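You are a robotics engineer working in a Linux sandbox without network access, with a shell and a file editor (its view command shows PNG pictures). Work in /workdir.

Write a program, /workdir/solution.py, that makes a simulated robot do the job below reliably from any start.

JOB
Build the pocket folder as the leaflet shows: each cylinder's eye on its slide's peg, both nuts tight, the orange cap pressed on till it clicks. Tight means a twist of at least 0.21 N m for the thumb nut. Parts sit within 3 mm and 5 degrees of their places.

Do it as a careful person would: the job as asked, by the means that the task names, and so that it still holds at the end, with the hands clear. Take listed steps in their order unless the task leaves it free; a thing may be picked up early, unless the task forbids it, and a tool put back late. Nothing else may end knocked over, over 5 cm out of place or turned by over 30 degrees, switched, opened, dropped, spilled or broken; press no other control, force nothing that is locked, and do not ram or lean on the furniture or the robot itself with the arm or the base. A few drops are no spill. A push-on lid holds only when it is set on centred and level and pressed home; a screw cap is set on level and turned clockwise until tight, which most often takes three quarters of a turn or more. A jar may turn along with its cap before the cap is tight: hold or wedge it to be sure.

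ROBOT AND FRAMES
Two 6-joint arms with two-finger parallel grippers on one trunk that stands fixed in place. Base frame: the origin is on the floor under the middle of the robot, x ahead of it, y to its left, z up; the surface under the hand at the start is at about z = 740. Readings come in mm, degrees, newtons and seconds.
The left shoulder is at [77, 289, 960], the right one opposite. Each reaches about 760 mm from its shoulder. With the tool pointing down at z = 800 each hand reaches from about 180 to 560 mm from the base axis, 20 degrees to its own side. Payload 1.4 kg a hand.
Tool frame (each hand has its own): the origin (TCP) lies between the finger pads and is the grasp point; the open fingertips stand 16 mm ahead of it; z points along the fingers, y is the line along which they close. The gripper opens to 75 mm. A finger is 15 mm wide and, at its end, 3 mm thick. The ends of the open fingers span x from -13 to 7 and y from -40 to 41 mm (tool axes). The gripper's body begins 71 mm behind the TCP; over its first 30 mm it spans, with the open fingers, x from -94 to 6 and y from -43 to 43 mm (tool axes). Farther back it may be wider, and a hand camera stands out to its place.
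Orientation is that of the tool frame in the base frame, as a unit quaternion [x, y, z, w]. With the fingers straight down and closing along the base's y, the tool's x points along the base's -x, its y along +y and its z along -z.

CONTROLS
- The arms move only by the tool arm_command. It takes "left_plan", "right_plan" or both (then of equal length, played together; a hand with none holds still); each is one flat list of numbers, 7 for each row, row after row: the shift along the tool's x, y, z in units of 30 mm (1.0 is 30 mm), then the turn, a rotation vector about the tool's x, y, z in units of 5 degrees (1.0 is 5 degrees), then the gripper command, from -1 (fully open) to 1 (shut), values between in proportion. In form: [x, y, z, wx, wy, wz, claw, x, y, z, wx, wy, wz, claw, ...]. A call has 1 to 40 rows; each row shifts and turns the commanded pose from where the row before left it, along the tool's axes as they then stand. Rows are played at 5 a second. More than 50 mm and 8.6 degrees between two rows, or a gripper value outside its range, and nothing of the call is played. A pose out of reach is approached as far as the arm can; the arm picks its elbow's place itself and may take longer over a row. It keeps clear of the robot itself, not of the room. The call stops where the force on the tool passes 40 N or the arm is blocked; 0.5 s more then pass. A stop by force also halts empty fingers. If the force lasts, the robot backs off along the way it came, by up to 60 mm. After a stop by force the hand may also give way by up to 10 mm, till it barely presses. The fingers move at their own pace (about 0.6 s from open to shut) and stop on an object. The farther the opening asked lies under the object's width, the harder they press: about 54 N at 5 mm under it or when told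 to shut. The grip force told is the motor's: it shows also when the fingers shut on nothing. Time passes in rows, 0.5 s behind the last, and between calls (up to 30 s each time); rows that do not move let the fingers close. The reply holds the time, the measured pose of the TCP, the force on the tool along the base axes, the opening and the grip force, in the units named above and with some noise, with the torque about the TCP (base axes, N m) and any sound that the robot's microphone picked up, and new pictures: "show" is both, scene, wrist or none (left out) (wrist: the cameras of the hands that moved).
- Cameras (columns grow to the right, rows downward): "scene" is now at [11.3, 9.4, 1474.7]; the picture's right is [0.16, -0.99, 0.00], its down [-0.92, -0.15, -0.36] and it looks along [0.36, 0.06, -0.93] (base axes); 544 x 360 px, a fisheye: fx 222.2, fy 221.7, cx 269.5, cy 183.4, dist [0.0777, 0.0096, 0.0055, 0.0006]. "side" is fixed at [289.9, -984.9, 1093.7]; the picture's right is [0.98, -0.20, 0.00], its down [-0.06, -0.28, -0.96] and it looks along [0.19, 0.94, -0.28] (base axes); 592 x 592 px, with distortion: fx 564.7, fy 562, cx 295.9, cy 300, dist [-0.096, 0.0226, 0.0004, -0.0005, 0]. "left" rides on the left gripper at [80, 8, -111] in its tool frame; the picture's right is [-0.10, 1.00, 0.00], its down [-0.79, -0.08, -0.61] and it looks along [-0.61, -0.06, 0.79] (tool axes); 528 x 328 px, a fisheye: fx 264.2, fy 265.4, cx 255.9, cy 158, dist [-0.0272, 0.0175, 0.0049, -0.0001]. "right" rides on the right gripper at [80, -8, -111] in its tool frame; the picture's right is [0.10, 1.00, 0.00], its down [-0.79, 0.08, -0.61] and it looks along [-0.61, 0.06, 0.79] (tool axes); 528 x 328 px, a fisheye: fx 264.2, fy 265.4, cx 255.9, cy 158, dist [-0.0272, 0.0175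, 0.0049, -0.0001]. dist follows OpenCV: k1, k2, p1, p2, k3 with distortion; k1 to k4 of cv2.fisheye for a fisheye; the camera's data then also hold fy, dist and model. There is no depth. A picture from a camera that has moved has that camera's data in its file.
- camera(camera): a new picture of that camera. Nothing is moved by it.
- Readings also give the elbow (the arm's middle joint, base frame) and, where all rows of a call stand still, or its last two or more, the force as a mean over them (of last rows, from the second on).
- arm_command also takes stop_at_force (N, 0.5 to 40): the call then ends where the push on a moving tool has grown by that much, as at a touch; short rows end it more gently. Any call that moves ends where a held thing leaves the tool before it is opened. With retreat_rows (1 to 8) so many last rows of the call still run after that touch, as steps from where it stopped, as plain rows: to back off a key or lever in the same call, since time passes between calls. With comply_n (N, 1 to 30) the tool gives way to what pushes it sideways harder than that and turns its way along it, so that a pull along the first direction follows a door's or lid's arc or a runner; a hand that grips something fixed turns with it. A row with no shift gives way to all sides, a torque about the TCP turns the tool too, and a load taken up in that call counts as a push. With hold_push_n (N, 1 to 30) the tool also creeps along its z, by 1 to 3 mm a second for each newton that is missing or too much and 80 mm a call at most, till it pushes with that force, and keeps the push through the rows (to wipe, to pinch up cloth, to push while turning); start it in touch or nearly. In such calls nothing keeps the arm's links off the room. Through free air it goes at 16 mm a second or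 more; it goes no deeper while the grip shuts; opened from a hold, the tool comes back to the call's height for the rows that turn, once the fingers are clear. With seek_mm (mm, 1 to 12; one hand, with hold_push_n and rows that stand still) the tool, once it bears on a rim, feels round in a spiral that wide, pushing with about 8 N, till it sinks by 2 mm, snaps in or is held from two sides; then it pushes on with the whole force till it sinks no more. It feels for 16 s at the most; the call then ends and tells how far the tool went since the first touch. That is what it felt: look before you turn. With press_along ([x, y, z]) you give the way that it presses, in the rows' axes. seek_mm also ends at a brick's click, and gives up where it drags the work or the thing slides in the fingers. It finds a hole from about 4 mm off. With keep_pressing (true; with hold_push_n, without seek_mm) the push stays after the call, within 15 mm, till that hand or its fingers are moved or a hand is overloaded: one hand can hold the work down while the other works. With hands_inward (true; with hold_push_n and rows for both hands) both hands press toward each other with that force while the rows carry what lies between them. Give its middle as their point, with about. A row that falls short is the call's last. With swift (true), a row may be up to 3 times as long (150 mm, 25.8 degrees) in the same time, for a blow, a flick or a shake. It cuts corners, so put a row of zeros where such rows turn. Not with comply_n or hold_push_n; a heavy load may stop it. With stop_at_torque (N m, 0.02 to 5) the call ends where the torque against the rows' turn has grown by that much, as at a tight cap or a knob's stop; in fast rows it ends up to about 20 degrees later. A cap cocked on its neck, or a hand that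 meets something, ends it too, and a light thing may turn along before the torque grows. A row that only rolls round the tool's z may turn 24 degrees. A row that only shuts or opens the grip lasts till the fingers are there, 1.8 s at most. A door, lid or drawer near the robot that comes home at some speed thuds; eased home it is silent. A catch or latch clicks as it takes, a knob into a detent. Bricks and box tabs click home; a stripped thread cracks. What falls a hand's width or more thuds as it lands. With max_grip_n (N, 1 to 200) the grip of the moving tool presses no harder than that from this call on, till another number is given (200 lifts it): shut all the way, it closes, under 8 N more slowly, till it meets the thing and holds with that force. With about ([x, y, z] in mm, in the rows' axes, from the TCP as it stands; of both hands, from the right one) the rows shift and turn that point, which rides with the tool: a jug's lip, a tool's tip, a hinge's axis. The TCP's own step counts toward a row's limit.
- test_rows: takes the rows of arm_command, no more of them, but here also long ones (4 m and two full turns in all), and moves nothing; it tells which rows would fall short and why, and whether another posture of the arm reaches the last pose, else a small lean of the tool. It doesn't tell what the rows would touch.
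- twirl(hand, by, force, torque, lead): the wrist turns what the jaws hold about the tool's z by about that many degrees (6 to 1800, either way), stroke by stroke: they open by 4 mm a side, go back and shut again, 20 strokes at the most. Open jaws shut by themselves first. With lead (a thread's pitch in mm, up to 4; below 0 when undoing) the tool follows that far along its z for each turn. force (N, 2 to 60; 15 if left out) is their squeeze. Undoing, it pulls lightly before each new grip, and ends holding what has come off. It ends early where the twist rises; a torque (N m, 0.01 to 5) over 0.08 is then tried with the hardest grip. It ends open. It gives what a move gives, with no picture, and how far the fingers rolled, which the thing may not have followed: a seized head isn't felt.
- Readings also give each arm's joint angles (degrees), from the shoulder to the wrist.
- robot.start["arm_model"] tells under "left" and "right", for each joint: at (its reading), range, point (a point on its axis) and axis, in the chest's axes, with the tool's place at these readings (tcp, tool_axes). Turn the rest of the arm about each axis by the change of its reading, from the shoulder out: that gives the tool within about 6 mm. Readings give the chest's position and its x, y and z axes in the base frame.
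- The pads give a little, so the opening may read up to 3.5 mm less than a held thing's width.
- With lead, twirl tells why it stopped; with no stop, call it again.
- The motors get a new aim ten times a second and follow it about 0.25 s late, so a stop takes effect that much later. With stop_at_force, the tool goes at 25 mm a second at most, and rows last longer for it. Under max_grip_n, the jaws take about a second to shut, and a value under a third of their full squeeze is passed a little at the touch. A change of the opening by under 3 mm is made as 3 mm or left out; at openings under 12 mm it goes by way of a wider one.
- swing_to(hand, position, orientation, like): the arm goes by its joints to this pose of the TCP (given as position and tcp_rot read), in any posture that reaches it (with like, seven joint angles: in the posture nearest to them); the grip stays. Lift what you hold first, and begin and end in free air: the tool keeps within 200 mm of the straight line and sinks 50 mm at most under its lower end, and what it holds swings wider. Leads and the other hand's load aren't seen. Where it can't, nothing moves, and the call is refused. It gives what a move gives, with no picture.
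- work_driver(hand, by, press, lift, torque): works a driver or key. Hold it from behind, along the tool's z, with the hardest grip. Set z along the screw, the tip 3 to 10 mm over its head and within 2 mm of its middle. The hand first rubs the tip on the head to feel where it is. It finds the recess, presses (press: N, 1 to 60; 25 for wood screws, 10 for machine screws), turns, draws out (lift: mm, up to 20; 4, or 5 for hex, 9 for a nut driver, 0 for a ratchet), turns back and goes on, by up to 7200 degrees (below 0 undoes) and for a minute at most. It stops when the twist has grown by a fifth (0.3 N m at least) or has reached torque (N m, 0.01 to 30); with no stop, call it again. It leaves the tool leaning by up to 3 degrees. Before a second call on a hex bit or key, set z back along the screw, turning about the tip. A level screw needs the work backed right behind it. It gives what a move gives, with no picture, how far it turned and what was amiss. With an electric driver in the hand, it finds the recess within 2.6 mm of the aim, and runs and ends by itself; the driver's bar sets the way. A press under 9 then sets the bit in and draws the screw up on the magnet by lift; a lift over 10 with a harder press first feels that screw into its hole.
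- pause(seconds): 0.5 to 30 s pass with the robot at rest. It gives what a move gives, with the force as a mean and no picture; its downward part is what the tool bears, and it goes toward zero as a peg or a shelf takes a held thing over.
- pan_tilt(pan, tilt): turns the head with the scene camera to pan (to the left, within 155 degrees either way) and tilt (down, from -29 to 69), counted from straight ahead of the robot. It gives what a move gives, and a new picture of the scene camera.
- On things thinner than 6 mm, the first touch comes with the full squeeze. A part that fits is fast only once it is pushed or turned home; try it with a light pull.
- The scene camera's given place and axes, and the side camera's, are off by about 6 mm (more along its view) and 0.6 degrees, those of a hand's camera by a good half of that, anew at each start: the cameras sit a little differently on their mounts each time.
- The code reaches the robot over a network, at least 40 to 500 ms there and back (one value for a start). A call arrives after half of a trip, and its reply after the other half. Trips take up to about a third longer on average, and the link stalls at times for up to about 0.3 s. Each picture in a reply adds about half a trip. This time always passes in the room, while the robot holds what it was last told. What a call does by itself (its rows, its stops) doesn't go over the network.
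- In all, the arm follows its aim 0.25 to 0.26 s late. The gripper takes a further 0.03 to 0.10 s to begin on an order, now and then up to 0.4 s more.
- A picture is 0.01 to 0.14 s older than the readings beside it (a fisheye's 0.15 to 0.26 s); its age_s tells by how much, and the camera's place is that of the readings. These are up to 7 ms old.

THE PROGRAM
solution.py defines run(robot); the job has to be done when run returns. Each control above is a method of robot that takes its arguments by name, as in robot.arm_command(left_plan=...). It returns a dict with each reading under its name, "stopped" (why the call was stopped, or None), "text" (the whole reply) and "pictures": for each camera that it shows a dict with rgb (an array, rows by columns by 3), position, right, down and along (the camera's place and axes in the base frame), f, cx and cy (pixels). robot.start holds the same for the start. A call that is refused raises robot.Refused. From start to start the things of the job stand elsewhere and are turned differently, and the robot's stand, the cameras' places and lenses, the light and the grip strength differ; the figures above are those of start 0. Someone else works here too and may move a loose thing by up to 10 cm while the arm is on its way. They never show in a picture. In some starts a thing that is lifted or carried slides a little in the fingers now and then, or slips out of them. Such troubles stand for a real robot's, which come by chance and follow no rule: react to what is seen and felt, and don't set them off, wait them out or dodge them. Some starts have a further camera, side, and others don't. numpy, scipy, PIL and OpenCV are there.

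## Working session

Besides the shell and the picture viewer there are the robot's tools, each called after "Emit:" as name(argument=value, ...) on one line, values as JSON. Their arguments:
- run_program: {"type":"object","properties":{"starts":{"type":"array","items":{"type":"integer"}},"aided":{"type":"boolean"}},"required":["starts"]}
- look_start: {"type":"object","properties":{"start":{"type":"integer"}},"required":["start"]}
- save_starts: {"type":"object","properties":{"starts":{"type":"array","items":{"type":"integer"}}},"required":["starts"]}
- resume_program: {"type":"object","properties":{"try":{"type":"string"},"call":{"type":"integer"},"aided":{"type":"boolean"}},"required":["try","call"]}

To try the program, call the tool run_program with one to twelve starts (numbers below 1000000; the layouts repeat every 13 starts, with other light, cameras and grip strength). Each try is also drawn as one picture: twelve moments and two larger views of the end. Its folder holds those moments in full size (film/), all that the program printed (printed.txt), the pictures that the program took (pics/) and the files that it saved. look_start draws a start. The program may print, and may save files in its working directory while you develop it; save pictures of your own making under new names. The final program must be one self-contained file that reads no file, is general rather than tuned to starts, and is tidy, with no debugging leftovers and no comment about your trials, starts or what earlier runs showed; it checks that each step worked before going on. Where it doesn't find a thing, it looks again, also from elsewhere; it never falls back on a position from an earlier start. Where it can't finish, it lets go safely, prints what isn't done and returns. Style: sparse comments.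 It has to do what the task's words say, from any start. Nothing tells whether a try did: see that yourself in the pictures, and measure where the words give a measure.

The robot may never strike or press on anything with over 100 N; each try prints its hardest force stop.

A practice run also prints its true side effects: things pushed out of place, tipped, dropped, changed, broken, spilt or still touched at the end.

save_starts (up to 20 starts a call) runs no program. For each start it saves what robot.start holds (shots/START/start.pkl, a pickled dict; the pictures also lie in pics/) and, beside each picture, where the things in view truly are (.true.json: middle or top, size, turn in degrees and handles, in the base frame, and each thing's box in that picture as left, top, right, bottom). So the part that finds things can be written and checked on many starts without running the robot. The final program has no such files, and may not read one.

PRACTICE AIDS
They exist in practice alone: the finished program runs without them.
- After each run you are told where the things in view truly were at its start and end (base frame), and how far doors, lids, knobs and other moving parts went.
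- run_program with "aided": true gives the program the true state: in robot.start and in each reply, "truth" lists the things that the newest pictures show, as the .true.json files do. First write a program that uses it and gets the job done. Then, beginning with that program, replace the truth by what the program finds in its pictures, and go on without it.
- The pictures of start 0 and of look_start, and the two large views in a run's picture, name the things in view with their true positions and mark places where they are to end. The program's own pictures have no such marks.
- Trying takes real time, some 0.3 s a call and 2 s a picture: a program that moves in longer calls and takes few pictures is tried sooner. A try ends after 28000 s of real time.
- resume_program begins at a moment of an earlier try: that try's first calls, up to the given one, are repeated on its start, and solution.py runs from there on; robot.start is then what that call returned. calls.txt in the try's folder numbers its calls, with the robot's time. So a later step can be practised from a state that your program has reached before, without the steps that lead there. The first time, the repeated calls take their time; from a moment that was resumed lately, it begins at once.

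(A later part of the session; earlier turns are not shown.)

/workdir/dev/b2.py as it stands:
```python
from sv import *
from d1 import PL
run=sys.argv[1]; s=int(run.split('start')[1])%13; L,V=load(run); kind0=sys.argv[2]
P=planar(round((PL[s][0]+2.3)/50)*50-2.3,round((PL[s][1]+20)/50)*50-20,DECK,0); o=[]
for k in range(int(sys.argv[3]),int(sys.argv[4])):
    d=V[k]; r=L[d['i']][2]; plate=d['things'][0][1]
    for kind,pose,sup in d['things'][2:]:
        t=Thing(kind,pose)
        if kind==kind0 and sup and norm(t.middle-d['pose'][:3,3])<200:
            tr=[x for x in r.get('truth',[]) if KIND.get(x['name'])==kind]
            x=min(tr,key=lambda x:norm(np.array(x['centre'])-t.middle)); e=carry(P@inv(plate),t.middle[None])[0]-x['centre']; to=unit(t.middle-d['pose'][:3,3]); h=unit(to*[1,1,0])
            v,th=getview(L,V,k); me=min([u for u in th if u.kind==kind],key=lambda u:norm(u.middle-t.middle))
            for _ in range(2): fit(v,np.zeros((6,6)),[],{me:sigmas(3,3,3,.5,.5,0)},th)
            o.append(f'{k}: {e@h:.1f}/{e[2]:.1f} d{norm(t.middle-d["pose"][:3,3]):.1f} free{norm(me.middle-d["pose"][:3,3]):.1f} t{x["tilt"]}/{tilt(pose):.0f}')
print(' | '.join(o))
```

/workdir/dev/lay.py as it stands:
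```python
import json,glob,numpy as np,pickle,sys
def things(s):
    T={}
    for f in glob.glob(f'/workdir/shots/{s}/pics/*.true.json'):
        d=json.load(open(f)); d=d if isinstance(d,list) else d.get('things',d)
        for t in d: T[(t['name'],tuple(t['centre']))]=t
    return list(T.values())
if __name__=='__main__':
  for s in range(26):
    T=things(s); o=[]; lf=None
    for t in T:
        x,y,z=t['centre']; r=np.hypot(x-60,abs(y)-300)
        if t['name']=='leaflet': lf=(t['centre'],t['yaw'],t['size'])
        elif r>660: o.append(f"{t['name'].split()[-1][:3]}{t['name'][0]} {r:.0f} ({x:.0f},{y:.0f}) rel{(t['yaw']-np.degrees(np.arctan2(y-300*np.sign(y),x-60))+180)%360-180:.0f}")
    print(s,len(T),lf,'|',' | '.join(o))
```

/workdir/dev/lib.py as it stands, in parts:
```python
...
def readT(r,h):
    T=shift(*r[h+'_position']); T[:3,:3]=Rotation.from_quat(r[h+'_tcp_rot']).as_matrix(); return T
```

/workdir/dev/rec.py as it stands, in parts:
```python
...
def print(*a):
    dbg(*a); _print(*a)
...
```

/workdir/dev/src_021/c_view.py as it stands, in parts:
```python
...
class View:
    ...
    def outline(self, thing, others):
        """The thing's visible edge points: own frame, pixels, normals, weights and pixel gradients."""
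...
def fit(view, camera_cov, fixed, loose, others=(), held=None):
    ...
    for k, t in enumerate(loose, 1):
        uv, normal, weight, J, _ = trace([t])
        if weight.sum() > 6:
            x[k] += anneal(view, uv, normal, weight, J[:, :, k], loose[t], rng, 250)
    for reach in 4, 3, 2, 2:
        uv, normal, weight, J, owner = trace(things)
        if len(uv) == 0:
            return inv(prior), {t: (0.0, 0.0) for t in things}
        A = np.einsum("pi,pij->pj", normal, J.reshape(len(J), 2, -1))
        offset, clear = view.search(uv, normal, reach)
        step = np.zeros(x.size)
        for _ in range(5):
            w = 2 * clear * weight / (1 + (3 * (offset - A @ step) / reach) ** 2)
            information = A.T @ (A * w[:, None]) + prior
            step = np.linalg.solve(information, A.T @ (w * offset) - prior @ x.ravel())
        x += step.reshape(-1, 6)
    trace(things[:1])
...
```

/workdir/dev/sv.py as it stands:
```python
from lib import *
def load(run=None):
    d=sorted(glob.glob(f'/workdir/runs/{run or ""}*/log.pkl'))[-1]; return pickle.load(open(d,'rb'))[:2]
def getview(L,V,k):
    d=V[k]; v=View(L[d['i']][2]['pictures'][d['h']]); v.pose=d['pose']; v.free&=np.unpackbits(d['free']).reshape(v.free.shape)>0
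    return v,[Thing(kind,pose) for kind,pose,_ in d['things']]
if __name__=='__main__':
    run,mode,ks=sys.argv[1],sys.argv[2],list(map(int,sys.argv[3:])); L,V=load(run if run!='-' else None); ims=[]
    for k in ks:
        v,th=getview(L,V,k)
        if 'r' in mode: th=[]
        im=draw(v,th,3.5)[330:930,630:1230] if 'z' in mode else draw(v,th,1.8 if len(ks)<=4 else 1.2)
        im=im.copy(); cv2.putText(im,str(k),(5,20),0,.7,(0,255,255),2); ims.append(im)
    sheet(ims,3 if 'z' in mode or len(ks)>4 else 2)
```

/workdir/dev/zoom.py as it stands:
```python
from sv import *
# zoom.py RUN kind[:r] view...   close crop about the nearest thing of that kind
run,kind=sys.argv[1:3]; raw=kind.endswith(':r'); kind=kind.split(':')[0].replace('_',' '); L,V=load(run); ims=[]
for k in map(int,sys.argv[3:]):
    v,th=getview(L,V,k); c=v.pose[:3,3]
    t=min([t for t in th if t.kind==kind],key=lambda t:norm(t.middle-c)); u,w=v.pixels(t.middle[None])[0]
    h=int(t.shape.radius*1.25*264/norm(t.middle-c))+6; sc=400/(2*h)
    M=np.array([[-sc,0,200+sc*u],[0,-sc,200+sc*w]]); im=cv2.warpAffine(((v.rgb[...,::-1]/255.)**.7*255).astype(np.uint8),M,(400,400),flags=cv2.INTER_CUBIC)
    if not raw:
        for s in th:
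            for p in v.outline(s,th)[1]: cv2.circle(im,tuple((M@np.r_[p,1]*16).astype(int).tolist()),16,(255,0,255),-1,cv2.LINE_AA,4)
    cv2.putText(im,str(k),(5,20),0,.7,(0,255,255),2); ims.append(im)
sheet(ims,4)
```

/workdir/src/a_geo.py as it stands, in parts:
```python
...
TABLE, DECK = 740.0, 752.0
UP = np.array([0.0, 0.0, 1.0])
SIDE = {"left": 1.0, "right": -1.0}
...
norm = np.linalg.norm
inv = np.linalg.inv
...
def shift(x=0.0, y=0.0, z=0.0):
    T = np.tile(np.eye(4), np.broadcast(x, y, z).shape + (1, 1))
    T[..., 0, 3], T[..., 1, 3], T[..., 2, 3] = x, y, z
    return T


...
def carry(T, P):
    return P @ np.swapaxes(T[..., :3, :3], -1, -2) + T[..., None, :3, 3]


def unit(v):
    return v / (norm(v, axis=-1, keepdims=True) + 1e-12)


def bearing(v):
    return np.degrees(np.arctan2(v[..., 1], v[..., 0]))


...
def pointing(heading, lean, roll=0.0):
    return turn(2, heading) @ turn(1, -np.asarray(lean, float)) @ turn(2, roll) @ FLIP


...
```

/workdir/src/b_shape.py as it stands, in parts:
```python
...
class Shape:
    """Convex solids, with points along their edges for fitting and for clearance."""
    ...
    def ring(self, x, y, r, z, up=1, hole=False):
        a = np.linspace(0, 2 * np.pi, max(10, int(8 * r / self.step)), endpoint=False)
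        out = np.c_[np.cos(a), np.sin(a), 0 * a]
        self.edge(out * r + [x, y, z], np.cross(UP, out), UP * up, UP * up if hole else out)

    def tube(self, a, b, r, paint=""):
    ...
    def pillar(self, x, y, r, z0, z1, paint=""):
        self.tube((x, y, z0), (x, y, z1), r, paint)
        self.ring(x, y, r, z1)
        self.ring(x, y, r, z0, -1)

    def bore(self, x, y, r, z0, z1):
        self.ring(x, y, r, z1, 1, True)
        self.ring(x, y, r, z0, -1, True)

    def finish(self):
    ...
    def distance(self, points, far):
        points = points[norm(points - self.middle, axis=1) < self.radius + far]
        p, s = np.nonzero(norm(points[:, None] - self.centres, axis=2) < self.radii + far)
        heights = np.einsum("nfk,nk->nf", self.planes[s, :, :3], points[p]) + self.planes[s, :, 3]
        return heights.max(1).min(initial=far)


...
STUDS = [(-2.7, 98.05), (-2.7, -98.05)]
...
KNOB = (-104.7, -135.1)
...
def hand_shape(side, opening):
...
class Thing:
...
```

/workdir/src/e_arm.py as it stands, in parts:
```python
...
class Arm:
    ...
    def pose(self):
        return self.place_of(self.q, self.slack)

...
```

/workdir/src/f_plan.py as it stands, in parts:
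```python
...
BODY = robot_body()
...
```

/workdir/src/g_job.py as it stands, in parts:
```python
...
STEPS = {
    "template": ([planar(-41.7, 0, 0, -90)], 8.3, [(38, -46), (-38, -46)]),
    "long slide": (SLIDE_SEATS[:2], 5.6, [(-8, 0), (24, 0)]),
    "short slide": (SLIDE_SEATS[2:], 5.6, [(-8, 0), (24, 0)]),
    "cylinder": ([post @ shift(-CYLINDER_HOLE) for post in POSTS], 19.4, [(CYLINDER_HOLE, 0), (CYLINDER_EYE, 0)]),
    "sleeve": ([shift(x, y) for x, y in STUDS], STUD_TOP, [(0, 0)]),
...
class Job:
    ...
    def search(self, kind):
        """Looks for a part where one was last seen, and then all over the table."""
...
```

View /workdir/v/b.png

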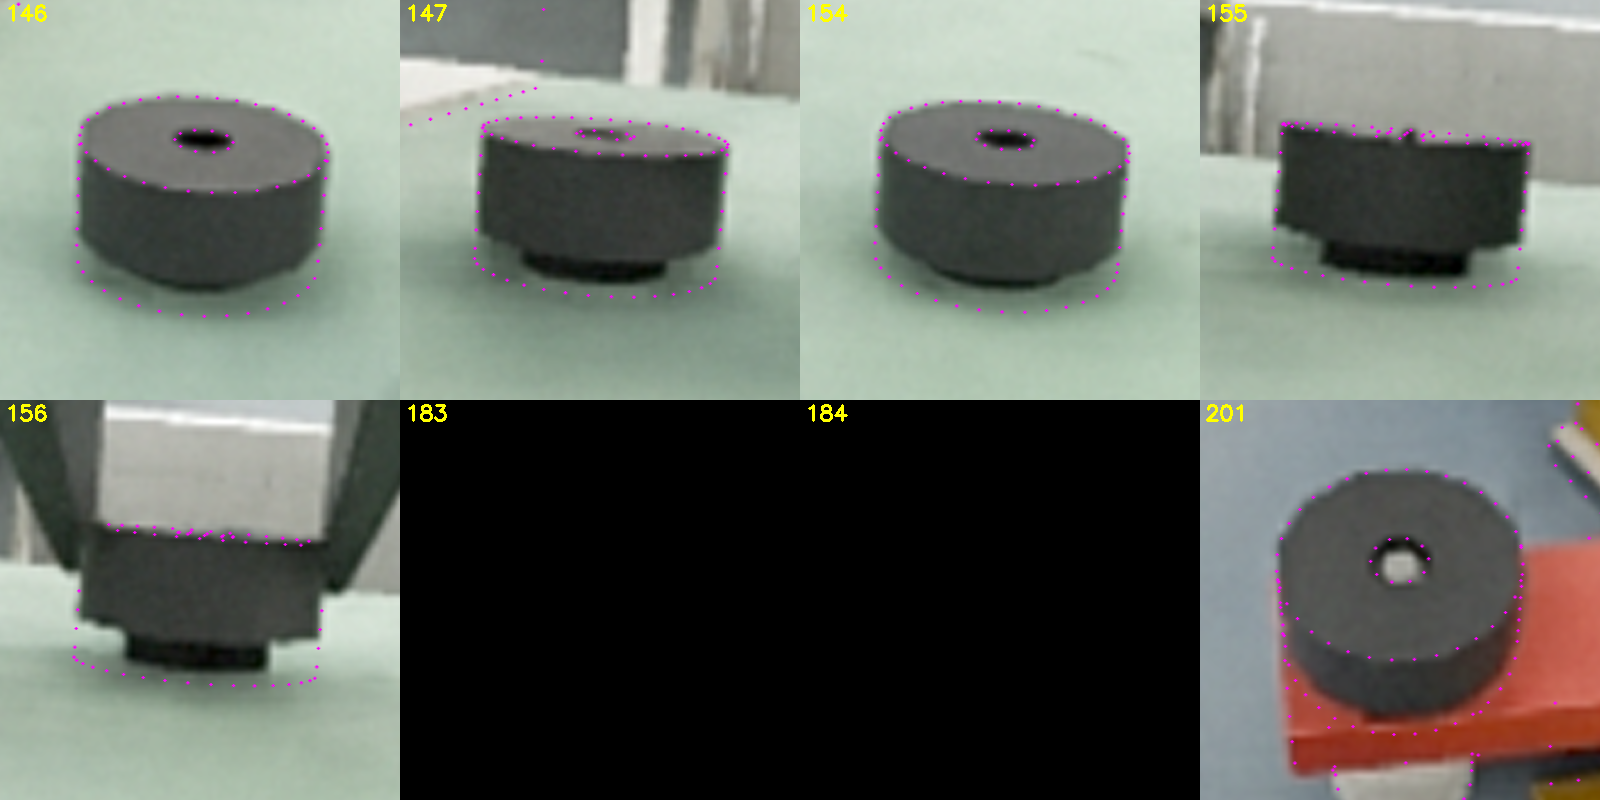

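View /workdir/v/a.png

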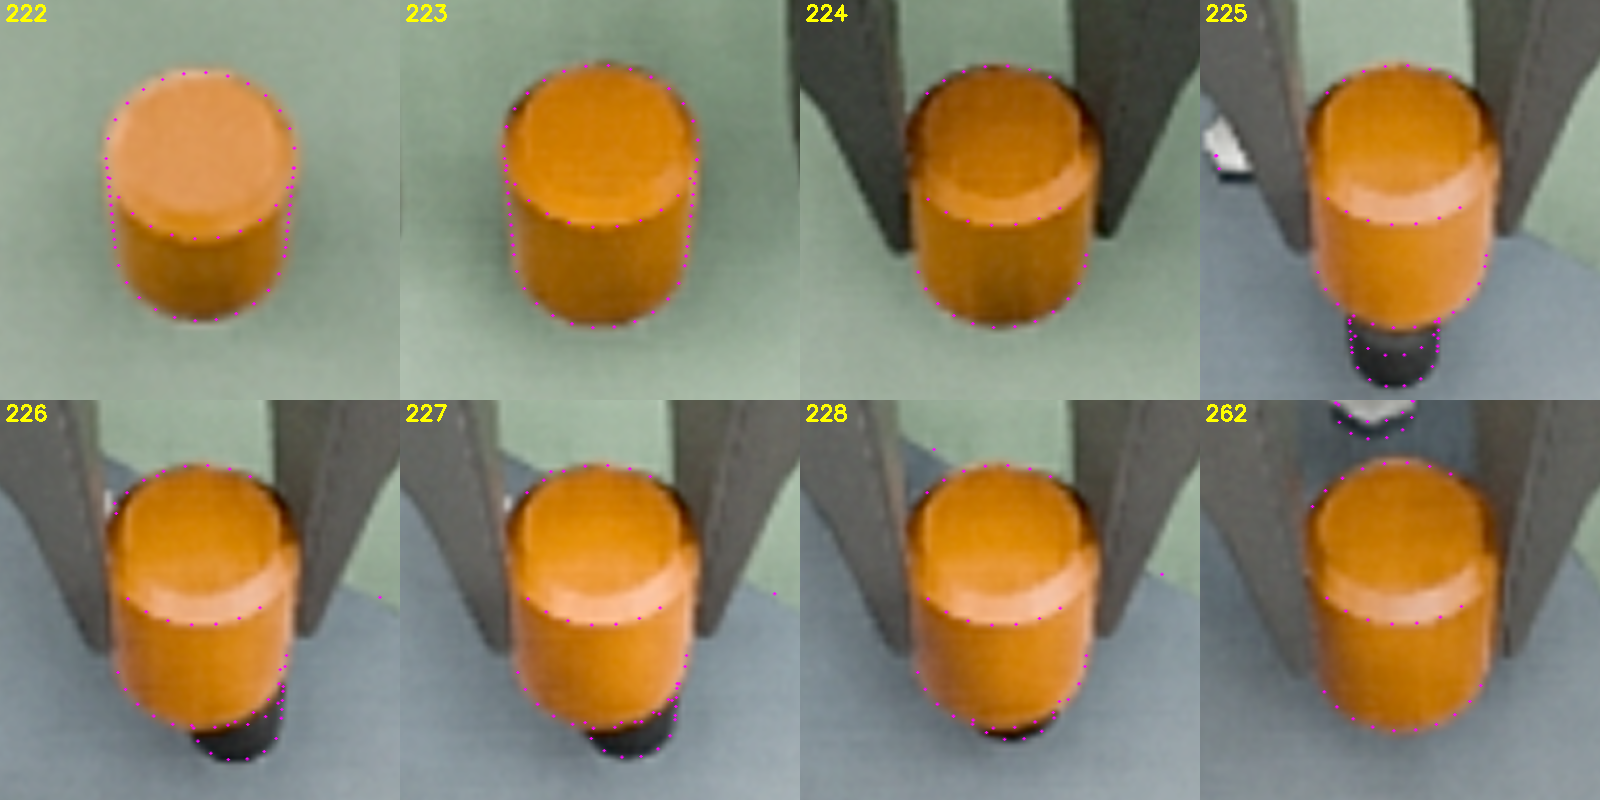

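```bash
cd /workdir/dev; cat > cal.py <<'E'
from sv import *
import lib
def build(kind,p):
    s=Shape(1.5)
    if kind=='nut':
        s.pillar(0,0,p['r'],p['h0'],p['h']); s.tube((0,0,0),(0,0,p['h0']),p['r0']); s.ring(0,0,p['r0'],0,-1); s.bore(0,0,p['b'],0,p['h'])
    if kind=='sleeve':
        s.pillar(0,0,p['r'],0,p['h']); s.bore(0,0,p['b'],0,p['h'])
    if kind=='cap':
        s.pillar(0,0,p['r'],0,p['h0']); s.ring(0,0,p['r0'],p['h'])
    if kind=='stud':
        s.pillar(0,0,p['r0'],0,p['h0']); s.tube((0,0,p['h0']),(0,0,p['h']),p['r']); s.ring(0,0,p['r'],p['h'])
    if kind=='knob':
        s.pillar(0,0,p['r'],0,p['h'])
    return s.finish()
def deriv(kind,p,P):
    rad=np.hypot(P[:,0],P[:,1]); out=unit(P*[1,1,0]); D={}
    radii=[k for k in p if k[0] in 'rb']; which=np.argmin([abs(rad-p[k]) for k in radii],0)
    if kind=='stud': which=np.where(P[:,2]>p['h0']+.01,radii.index('r'),radii.index('r0'))
    for i,k in enumerate(radii): D[k]=out*(which==i)[:,None]
    for k in p:
        if k[0]=='h': D[k]=UP*(abs(P[:,2]-p[k])<1e-3)[:,None]
    return np.stack([D[k] for k in p],-1)
def solve(kind,p,obs,free):
    for it in range(5):
        sh=build(kind,p); H=np.eye(len(p))*.05; g=np.zeros(len(p)); tot=0; rr=0
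        for o in obs:
            v,t,others,base=o; t.shape=sh
            P,uv,n,w,sl=v.outline(t,others)
            if len(P)<10: continue
            off,cl=v.search(uv,n,3 if it<2 else 2); w=w*cl/(1+(off/(1 if it<2 else .5))**2)
            A=np.einsum('pi,pij,pjk->pk',n,sl,deriv(kind,p,P)); B=np.einsum('pi,pij->pj',n,sl)
            x0=(inv(base)@t.pose)[:3,3]; pri=np.diag(1/np.square(free))
            Hb=B.T@(B*w[:,None])+pri; gb=B.T@(w*off)-pri@x0; C=A.T@(B*w[:,None])
            H+=A.T@(A*w[:,None])-C@inv(Hb)@C.T; g+=A.T@(w*off)-C@inv(Hb)@gb
            t.pose=t.pose@shift(*inv(Hb)@gb); tot+=w.sum(); rr+=w@off**2
        x=np.linalg.solve(H,g); p={k:v+d for (k,v),d in zip(p.items(),x)}
    print(kind,len(obs),{k:round(float(v),2) for k,v in p.items()},'rms',round(np.sqrt(rr/tot),2),'mean shift',np.mean([(inv(o[3])@o[1].pose)[:3,3] for o in obs],0))
P0=dict(nut=dict(r=13.7,h=15,r0=8,h0=4,b=3.2),sleeve=dict(r=9,h=21.6,b=3.2),cap=dict(r=9.8,h0=22,r0=8,h=24),stud=dict(r=2.6,h=46,r0=2.9,h0=32),knob=dict(r=5.7,h=9.5))
for run in sys.argv[1:]:
    L,V=load(run); print(run)
    for kind in P0:
        obs=[]; rng=np.random.default_rng(0)
        for k in rng.permutation(len(V)):
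            d=V[k]; sup=d['things'][0][2]; plate=d['things'][0][1]; c=d['pose'][:3,3]
            if len(obs)>=40: break
            if not sup or sup[1]<120 or sup[0]<.7: continue
            if kind in('stud','knob'):
                for xy in STUDS if kind=='stud' else [KNOB]:
                    T=plate@shift(*xy)
                    if norm(T[:3,3]-c)<230 and not any(kk in('sleeve','cap') and norm((pp-T)[:2,3])<8 and pp[2,3]<DECK+10 for kk,pp,_ in d['things']):
                        v,th=getview(L,V,k); obs.append((v,Thing('cap',T),th[1:],T))
            else:
                for j,(kk,pp,s) in enumerate(d['things']):
                    if kk==kind and norm(pp[:3,3]-c)<230 and s and s[1]>30 and abs(pp[2,3]-TABLE)<.01:
                        v,th=getview(L,V,k); obs.append((v,th[j],[t for t in th if t is not th[j]],pp))
        if obs: solve(kind,P0[kind],obs,[.3,.3,.1] if kind in('stud','knob') else [5,5,.2])
E
python3 cal.py 024_start1 024_start4 024_start3 021_start0
```

```text
024_start1
sleeve 5 {'r': 9.09, 'h': 21.49, 'b': 3.24} rms 0.19 mean shift [-0.03  0.03  0.  ]
cap 3 {'r': 9.94, 'h0': 21.98, 'r0': 8.01, 'h': 24.12} rms 0.23 mean shift [ 0.09 -0.07 -0.  ]
stud 40 {'r': 2.75, 'h': 45.31, 'r0': 2.9, 'h0': 32.19} rms 0.31 mean shift [ 0.02 -0.    0.  ]
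knob 40 {'r': 5.81, 'h': 9.25} rms 0.29 mean shift [ 0.    0.01 -0.  ]
024_start4
nut 6 {'r': 13.85, 'h': 13.64, 'r0': 10.78, 'h0': 2.55, 'b': 3.14} rms 0.25 mean shift [ 0.3   0.67 -0.  ]
cap 1 {'r': 10.16, 'h0': 21.9, 'r0': 8.25, 'h': 23.78} rms 0.29 mean shift [0.25 0.45 0.  ]
stud 40 {'r': 2.49, 'h': 45.61, 'r0': 2.92, 'h0': 32.15} rms 0.38 mean shift [-0.   -0.02  0.01]
knob 40 {'r': 5.83, 'h': 8.89} rms 0.27 mean shift [ 0.01 -0.    0.  ]
024_start3
stud 40 {'r': 2.76, 'h': 45.58, 'r0': 2.94, 'h0': 32.1} rms 0.35 mean shift [ 0.   -0.08  0.01]
knob 17 {'r': 5.69, 'h': 9.6} rms 0.31 mean shift [-0.02 -0.    0.  ]
021_start0
nut 3 {'r': 13.74, 'h': 15.4, 'r0': 8.0, 'h0': 4.7, 'b': 3.18} rms 0.26 mean shift [-0.42  0.12 -0.  ]
knob 38 {'r': 5.65, 'h': 9.74} rms 0.37 mean shift [-0.06 -0.06  0.  ]
```

```bash
cd /workdir/dev; cat > cal2.py <<'E'
import sys; runs=sys.argv[1:]; sys.argv[1:]=[]
from cal import *
for run in runs:
    L,V=load(run); print(run)
    for kind in ('nut','sleeve','cap'):
      for mode in 'table','seat':
        obs=[]
        for k in np.random.default_rng(0).permutation(len(V)):
            d=V[k]; c=d['pose'][:3,3]; plate=d['things'][0][1]; sup=d['things'][0][2]
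            if len(obs)>=30: break
            for j,(kk,pp,s) in enumerate(d['things']):
                if kk!=kind or norm(pp[:3,3]-c)>260: continue
                m=(inv(plate)@pp)[:3,3]
                seat=min(STEPS[kind][0],key=lambda S:norm(S[:3,3]-m))
                if mode=='table' and s and s[1]>30 and abs(pp[2,3]-TABLE)<.5 or mode=='seat' and sup and sup[1]>120 and norm(seat[:3,3]-m)<1.5:
                    v,th=getview(L,V,k); base=pp if mode=='table' else plate@seat; th[j].pose=base; obs.append((v,th[j],[t for t in th if t is not th[j]],base))
        if obs: print(mode,end=' '); solve(kind,dict(P0[kind]),obs,[5,5,.3] if mode=='table' else [.4,.4,1 if kind=='nut' else .1])
E
python3 cal2.py 024_start1 024_start4 021_start0 020_start0 2>&1 | cut -c1-200
```

```text
024_start1
table nut 7 {'r': 13.57, 'h': 14.85, 'r0': 8.28, 'h0': 3.88, 'b': 3.05} rms 0.27 mean shift [-0.01 -0.07 -0.01]
seat nut 22 {'r': 13.71, 'h': 14.83, 'r0': 9.34, 'h0': 3.72, 'b': 3.27} rms 0.26 mean shift [-0.06  0.04  0.  ]
table sleeve 11 {'r': 9.1, 'h': 21.49, 'b': 3.27} rms 0.18 mean shift [-0.    0.01  0.  ]
seat sleeve 30 {'r': 8.93, 'h': 21.34, 'b': 3.46} rms 0.36 mean shift [0.01 0.06 0.  ]
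table cap 9 {'r': 9.92, 'h0': 21.92, 'r0': 8.03, 'h': 24.14} rms 0.25 mean shift [ 0.07 -0.05 -0.01]
024_start4
table nut 21 {'r': 13.64, 'h': 14.83, 'r0': 8.58, 'h0': 3.84, 'b': 3.01} rms 0.26 mean shift [-0.02  0.01 -0.02]
table sleeve 9 {'r': 8.99, 'h': 21.56, 'b': 3.16} rms 0.25 mean shift [-0.18  0.13  0.02]
seat sleeve 30 {'r': 9.0, 'h': 19.63, 'b': 3.2} rms 0.3 mean shift [ 0.16 -0.01  0.01]
table cap 5 {'r': 10.0, 'h0': 21.91, 'r0': 8.22, 'h': 23.92} rms 0.29 mean shift [ 0.27  0.04 -0.01]
021_start0
table nut 3 {'r': 13.74, 'h': 15.39, 'r0': 8.0, 'h0': 4.68, 'b': 3.18} rms 0.26 mean shift [-0.42  0.12 -0.  ]
seat nut 21 {'r': 13.64, 'h': 14.81, 'r0': 8.0, 'h0': 3.72, 'b': 3.31} rms 0.28 mean shift [-0.11  0.01  0.  ]
seat sleeve 30 {'r': 9.08, 'h': 21.6, 'b': 3.2} rms 0.24 mean shift [-0.34 -0.    0.01]
020_start0
table nut 4 {'r': 13.57, 'h': 17.07, 'r0': 8.0, 'h0': 6.49, 'b': 3.13} rms 0.26 mean shift [-1.03  0.19  0.  ]
seat sleeve 30 {'r': 9.02, 'h': 21.6, 'b': 3.2} rms 0.23 mean shift [-0.19 -0.05  0.  ]
table cap 3 {'r': 9.92, 'h0': 21.59, 'r0': 7.98, 'h': 24.09} rms 0.22 mean shift [ 0.16 -0.2   0.  ]
```

```bash
cd /workdir/dev; sed -n '673,830p' ../runs/024_start1/dbg.txt | grep -v "poise\|look" | cut -c1-150; python3 b2.py 024_start1 cap 222 265
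```

```text
PLAN cap [ 265.99 -109.58  751.  ] 1.1 left True 0.0 19.6 [58. 59. 66. 56. 89. 69.] [ 48.  51.  79.  50.  89. -91.]
 down [-1.94 -0.12 -3.79  0.21 -0.23 -0.14] 3.79219408484164
 shut 19.1 [-1.52 -0.01 -0.09 -0.4  -0.08 -0.35]
 lined 0.76 [-1.45  3.95  9.69  1.09  0.09  0.06]
 lined 0.78 [-1.19  3.23  8.64  0.95  0.2  -0.03]
 stands [-1.    1.27 12.8   0.3   0.13 -0.1 ]
 touch [0 0] [-1.03  1.33 13.06  0.37  0.03 -0.06] [-0.4, -0.6, 7.1]
 lined 1.26 [-0.18  1.36  5.84  0.38  0.25 -0.05]
 lined 0.36 [-0.71  3.28  8.24  1.03  0.07  0.06]
 stands [-0.7   1.26 12.98  0.37  0.    0.04]
 touch [0 0] [-0.69  1.33 13.35  0.39 -0.05 -0.  ] [-0.2, 1.6, 6.7]
 lined 0.31 [-0.38  2.65  6.62  0.58  0.14 -0.03]
 stands [-0.49  0.97 12.67 -0.16  0.5  -0.31]
 touch [0.7 0. ] [-0.87  1.5  13.42 -0.09  0.63 -0.31] [1.1, -1.1, 6.5]
 lined 0.41 [-0.9   4.19 10.46  1.14  0.28 -0.18]
 stands [-0.58 -0.09 12.84 -0.1   0.52 -0.18]
 down [-1.87 -1.36  4.3  -0.7   0.81 -0.17]
 touch [-0.6  0.6] [-1.93 -0.11  4.73 -0.39  0.58 -0.22] [-1.7, 0.7, 7.4]
 down [-2.05 -0.31  5.01 -0.52  0.86 -0.34]
 touch [-0.6  0.6] [-2.5   0.05  4.99 -0.35  0.77  0.06] [-1.8, 1.0, 8.4]
 lined 1.14 [-1.75  3.46  8.4   0.93  0.35  0.12]
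 lined 0.21 [-0.45  3.93  9.01  1.11  0.34 -0.12]
 stands [-0.24  2.28 13.22  0.2   0.55 -0.28]
 touch [ 0.1 -0.9] [ 0.04  2.57 13.45  0.24  0.41 -0.3 ] [-1.5, 1.3, 6.9]
 lined 0.65 [-0.48  3.19  8.66  0.97  0.23 -0.01]
 down [-1.9  -1.19  4.94 -0.3   0.18  0.03]
 touch [0.6 0.8] [-1.93 -0.07  5.03 -0.01 -0.03  0.06] [-0.9, 1.7, 7.3]
 down [-2.85 -0.03  5.16  0.01  0.19  0.07]
 touch [0.6 0.8] [-2.34  0.24  4.92  0.06  0.18  0.08] [0.2, 0.0, 7.2]
 lined 0.52 [-0.36  3.27  8.44  0.91  0.28  0.03]
 stands [ 0.53  0.29 12.89 -0.01  0.68 -0.05]
 touch [-1.2 -0.2] [ 0.68  0.86 13.56  0.03  0.74 -0.21] [-1.9, 1.6, 7.5]
 lined 0.63 [-1.16  3.24  8.17  1.04  0.12  0.2 ]
 stands [-1.69  2.21 13.27  0.28  0.6   0.2 ]
 touch [ 1.1 -0.7] [-1.41  2.7  13.89  0.38  0.38  0.16] [-4.4, 5.4, 7.8]
 lined 0.48 [-0.49  3.79  9.56  1.27  0.23  0.  ]
 down [-1.42 -1.4   5.73 -0.05  0.53  0.04]
 touch [-0.4  1.4] [-1.82 -0.39  4.77  0.19  0.36  0.07] [-2.2, 3.4, 7.3]
 down [-2.85  0.13  5.36  0.25  0.74 -0.02]
 touch [-0.4  1.4] [-2.52 -0.34  5.21  0.22  0.66 -0.15] [0.2, -0.5, 5.9]
 lined 0.58 [-1.08  3.52  8.9   0.92  0.39  0.02]
 stands [ 0.57  1.73 13.16  0.16  0.32  0.06]
 touch [-0.7 -1.4] [ 0.38  1.93 13.37  0.22  0.31  0.03] [-2.3, 1.2, 6.5]
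 lined 0.32 [-0.68  3.56  7.43  0.73  0.28  0.08]
 stands [-2.46  1.67 13.01 -0.02  0.61  0.02]
 touch [1.6 0.6] [-2.28  2.13 13.59  0.14  0.44 -0.07] [-1.6, 2.1, 6.8]
 lined 0.15 [-0.66  4.19  9.19  1.16  0.33 -0.02]
 stands [ 0.19 -0.19 12.5   0.33  0.28  0.08]
 touch [-1.7  0.7] [ 0.39  0.28 13.44  0.42  0.23  0.03] [-0.2, -0.1, 6.0]
Trying again: the cap would not go on.
PLAN cap [305.44  -0.26 751.  ] 1.1 left True 0.0 19.6 [51. 50. 84. 47. 89.  2.] [ 48.  56.  70.  55.  89. -62.]
 down [ 0.92  0.16 -0.43  0.02  0.24  0.01] 0.43152233483544933
 shut 19.1 [ 0.75  0.05 -0.18  0.03  0.21  0.  ]
 lined 0.27 [ 1.23  3.85  9.68  0.82 -0.36  0.12]
 down [-0.77 -0.57  5.61 -0.46  0.13  0.09]
 down [-0.54  0.04  2.   -0.16  0.15  0.08]
 touch [0 0] [-0.57 -0.2   2.   -0.21 -0.07  0.02] [-0.9, 1.9, 7.4]
 press 9 [0.5, -1.6, 11.1]
 press 13 [0.1, 0.6, 15.5]
 press 17 [-0.4, 0.7, 19.0]
  !! 1089 arm_command None ['heard: snap']
 press 21 [0.7, -1.2, 23.2]
SEATED cap True True [-0.92 -0.28  2.26 -0.62 -0.51  0.  ] [(393, -5, 764, -38, 0)]
The pocket folder is built.Traceback (most recent call last):
  File "/workdir/dev/b2.py", line 6, in <module>
    d=V[k]; r=L[d['i']][2]; plate=d['things'][0][1]
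      ~^^^
IndexError: list index out of range
```

```bash
cd /workdir/dev; python3 zoom.py 024_start6 long_slide 36 37 38 39 41 42 43 44; python3 b2.py 024_start6 "long slide" 36 45
```

```text
36: 0.3/0.1 d160.2 free160.7 t0/0 | 37: -1.0/0.1 d148.2 free149.7 t0/0 | 38: -2.1/-0.9 d150.3 free151.1 t0/0 | 39: -0.8/1.0 d150.8 free154.5 t2/1 | 40: 5.6/-0.1 d157.4 free160.1 t2/1 | 41: 9.2/0.3 d161.0 free161.4 t2/1 | 42: 8.9/-1.2 d161.0 free160.6 t3/1 | 43: 9.1/-1.4 d160.8 free148.6 t4/1 | 44: 5.5/-1.9 d168.4 free163.2 t4/1
```

View /workdir/v/a.png

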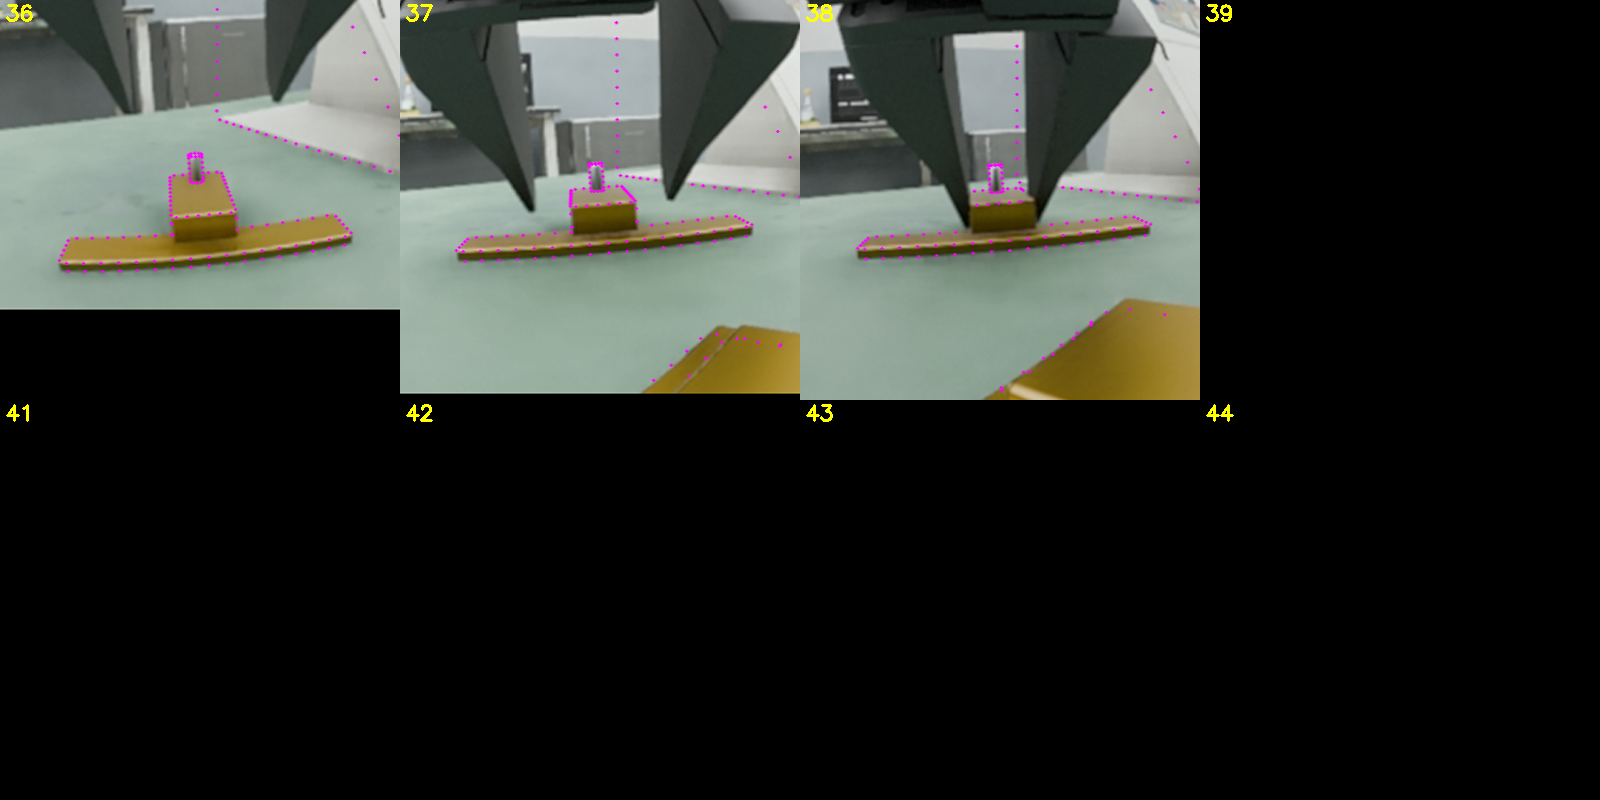

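```bash
cd /workdir/dev; grep -h "left the tool" -B3 ../runs/020_start0/printed.txt | cut -c1-200; cat > bd.py <<'E'
from sv import *
for run in '024_start2','024_start3':
    L,V=load(run)
    for i,(n,k,r) in enumerate(L):
        if 'robot\'s body' in r.get('text',''):
            h='left' if 'left_plan' in k else 'right'; T=readT(r,h)
            hand=Thing('hand',T,hand_shape(SIDE[h],r[h+'_grip_width'])); P=carry(T,hand.shape.cloud)
            d=[BODY.shape.distance(p[None],99.) for p in P]; j=np.argmin(d)
            print(run,i,T[:3,3],round(d[j],1),P[j],hand.shape.cloud[j],[l[:200] for l in r['text'].split('\n') if 'body' in l])
for p,lean,roll,res in [((260,-300,760),0,0,0),((260,-300,760),20,0,7),((260,-300,760),0,90,0),((230,-300,760),0,0,0),((230,-300,760),20,0,38),((230,-300,760),0,90,0),((230,-300,760),-15,0,0),((200,-300,760),0,0,29),((200,-300,760),0,90,9),((200,-300,760),-15,0,0),((230,-100,760),0,0,0),((230,-100,760),20,0,11),((230,-100,760),0,90,0),((200,-100,760),0,0,0),((200,-100,760),20,0,11),((200,-100,760),0,90,9),((200,-100,760),-15,0,0)]:
    T=shift(*p)@pointing(bearing(np.array(p)-[60,-300,0]),lean,roll); sh=hand_shape(-1.,75); P=carry(T,sh.cloud); d=[BODY.shape.distance(q[None],99.) for q in P]; j=np.argmin(d); print(p,lean,roll,res,round(d[j],1),P[j],sh.cloud[j])
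E
python3 bd.py; python3 - <<'E'
import lay
for s in range(13):
    print(s,[(t['name'].split()[0][:3]+t['name'].split()[-1][:3],*map(int,t['centre'][:2]),int(t['yaw'])) for t in lay.things(s) if t['centre'][0]<275])
E
```

```text
turned # 562 1067 F [-11.1, -6.5, 1.5] T [0.11, 0.1, 0.09] w 26.5 13.1 aim-q [ 0.4  2.6 -2.   1.5  0.3  0.9] [([545.0, -118.0, 791.0], -79.0, 0)] [ 0.7  0.3  0.7  0.1 -0.2 -1. ]
   look 23 #564 1073s r [ 0.9 -1.1  0.4 -0.  -0.   0.2] pla:0.89/281 nut:0.79/99
  at [-1.5  1.   1.1 -0.4  0.1 -0.5] nut h 2.96 [([545.0, -118.0, 791.0], -79.0, 0), ([555.0, -284.0, 747.0], 123.0, 0)]
  !! 565 arm_command stopped in row 22 (right hand): the held thing left the tool; the commanded pose is now the measured one ["right joints allow a turn about the tool's z of: [60.0, -180.0]", 'stopp
the right arm fell short: stopped in row 22 (right hand): the held thing left the tool; the commanded pose is now the measured one
024_start2 36 [220.1   7.6 770.5] 8.6 [169.03 -13.34 858.59] [-82.92  41.88 -46.67] ["right hand out of reach, approached as far as the arm can: row 4 (row 4: the arm would meet the robot's body; short by 5.0 mm and 1.0 degrees)"]
024_start2 119 [222.4   9.4 776.1] 8.8 [170.84  -4.31 857.19] [-78.08  35.62 -45.33] ["right hand out of reach, approached as far as the arm can: row 3 (row 3: the arm would meet the robot's body; short by 5.0 mm and 0.0 degrees)"]
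024_start2 127 [221.3   9.5 775.6] 7.9 [169.94  -4.14 856.83] [-78.08  35.62 -45.33] ["right hand out of reach, approached as far as the arm can: row 3 (row 3: the arm would meet the robot's body; short by 4.0 mm and 0.0 degrees)"]
024_start2 135 [222.1   8.8 774.9] 8.6 [170.59  -4.79 856.04] [-78.08  35.62 -45.33] ["right hand out of reach, approached as far as the arm can: row 3 (row 3: the arm would meet the robot's body; short by 4.0 mm and 0.0 degrees)"]
024_start2 144 [220.5   8.1 775.4] 7.5 [169.46  -4.93 856.93] [-78.08  35.62 -45.33] ["right hand out of reach, approached as far as the arm can: row 3 (row 3: the arm would meet the robot's body; short by 5.0 mm and 0.0 degrees)"]
024_start3 72 [263.  176.9 767.3] 3.9 [165.88 160.92 835.85] [-95.  -53.5 -50. ] ["left hand out of reach, approached as far as the arm can: row 4 (row 4: the arm would meet the robot's body; short by 4.0 mm and 1.0 degrees)"]
(260, -300, 760) 0 0 0 13.0 [ 170.52 -321.    863.05] [  89.48  -21.   -103.05]
(260, -300, 760) 20 0 7 -22.2 [ 138.13 -295.    827.82] [  91.32    5.   -105.42]
(260, -300, 760) 0 90 0 38.5 [ 200.5 -205.   810. ] [-95.   59.5 -50. ]
(230, -300, 760) 0 0 0 -5.4 [ 125.81 -297.6   882.01] [ 104.19    2.4  -122.01]
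(230, -300, 760) 20 0 38 -23.8 [ 110.67 -321.    826.23] [  89.48  -21.   -103.05]
(230, -300, 760) 0 90 0 8.5 [ 170.5 -205.   810. ] [-95.   59.5 -50. ]
(230, -300, 760) -15 0 0 28.6 [ 160.94 -297.6   904.82] [ 104.19    2.4  -122.01]
(200, -300, 760) 0 0 29 -32.0 [  95.81 -295.    882.01] [ 104.19    5.   -122.01]
(200, -300, 760) 0 90 9 -21.5 [ 140.5 -205.   810. ] [-95.   59.5 -50. ]
(200, -300, 760) -15 0 0 -0.4 [ 130.94 -297.6   904.82] [ 104.19    2.4  -122.01]
(230, -100, 760) 0 0 0 13.0 [ 168.24 -164.94  863.05] [  89.48    5.   -103.05]
(230, -100, 760) 20 0 11 -18.0 [ 143.97 -193.49  831.02] [  95.      5.   -110.16]
(230, -100, 760) 0 90 0 -40.7 [121.   -85.28 809.33] [-92.58  59.38 -49.33]
(200, -100, 760) 0 0 0 -14.8 [147.24 -71.61 810.  ] [  7.   59.5 -50. ]
(200, -100, 760) 20 0 11 -27.9 [134.15 -90.32 821.5 ] [  7.   59.5 -68. ]
(200, -100, 760) 0 90 9 -48.0 [ 112.67 -109.67  802.  ] [-66.  58. -42.]
(200, -100, 760) -15 0 0 -7.2 [154.8  -60.82 810.11] [  7.   59.5 -50. ]
0 []
1 [('lonsli', 241, 270, -131), ('aircyl', 270, -22, 65), ('sizcap', 268, -116, 81)]
2 [('poctem', 216, 6, 59), ('aircyl', 263, -162, -173), ('bribar', 243, -518, 23)]
3 [('lonsli', 264, 186, -46)]
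4 []
5 [('poctem', 274, 105, -93)]
6 []
7 [('aircyl', 261, -221, -129)]
8 [('aircyl', 255, -172, -60), ('bribar', 242, -385, -159)]
9 [('aircyl', 254, 54, 165)]
10 []
11 []
12 [('aircyl', 270, -130, 117)]
```

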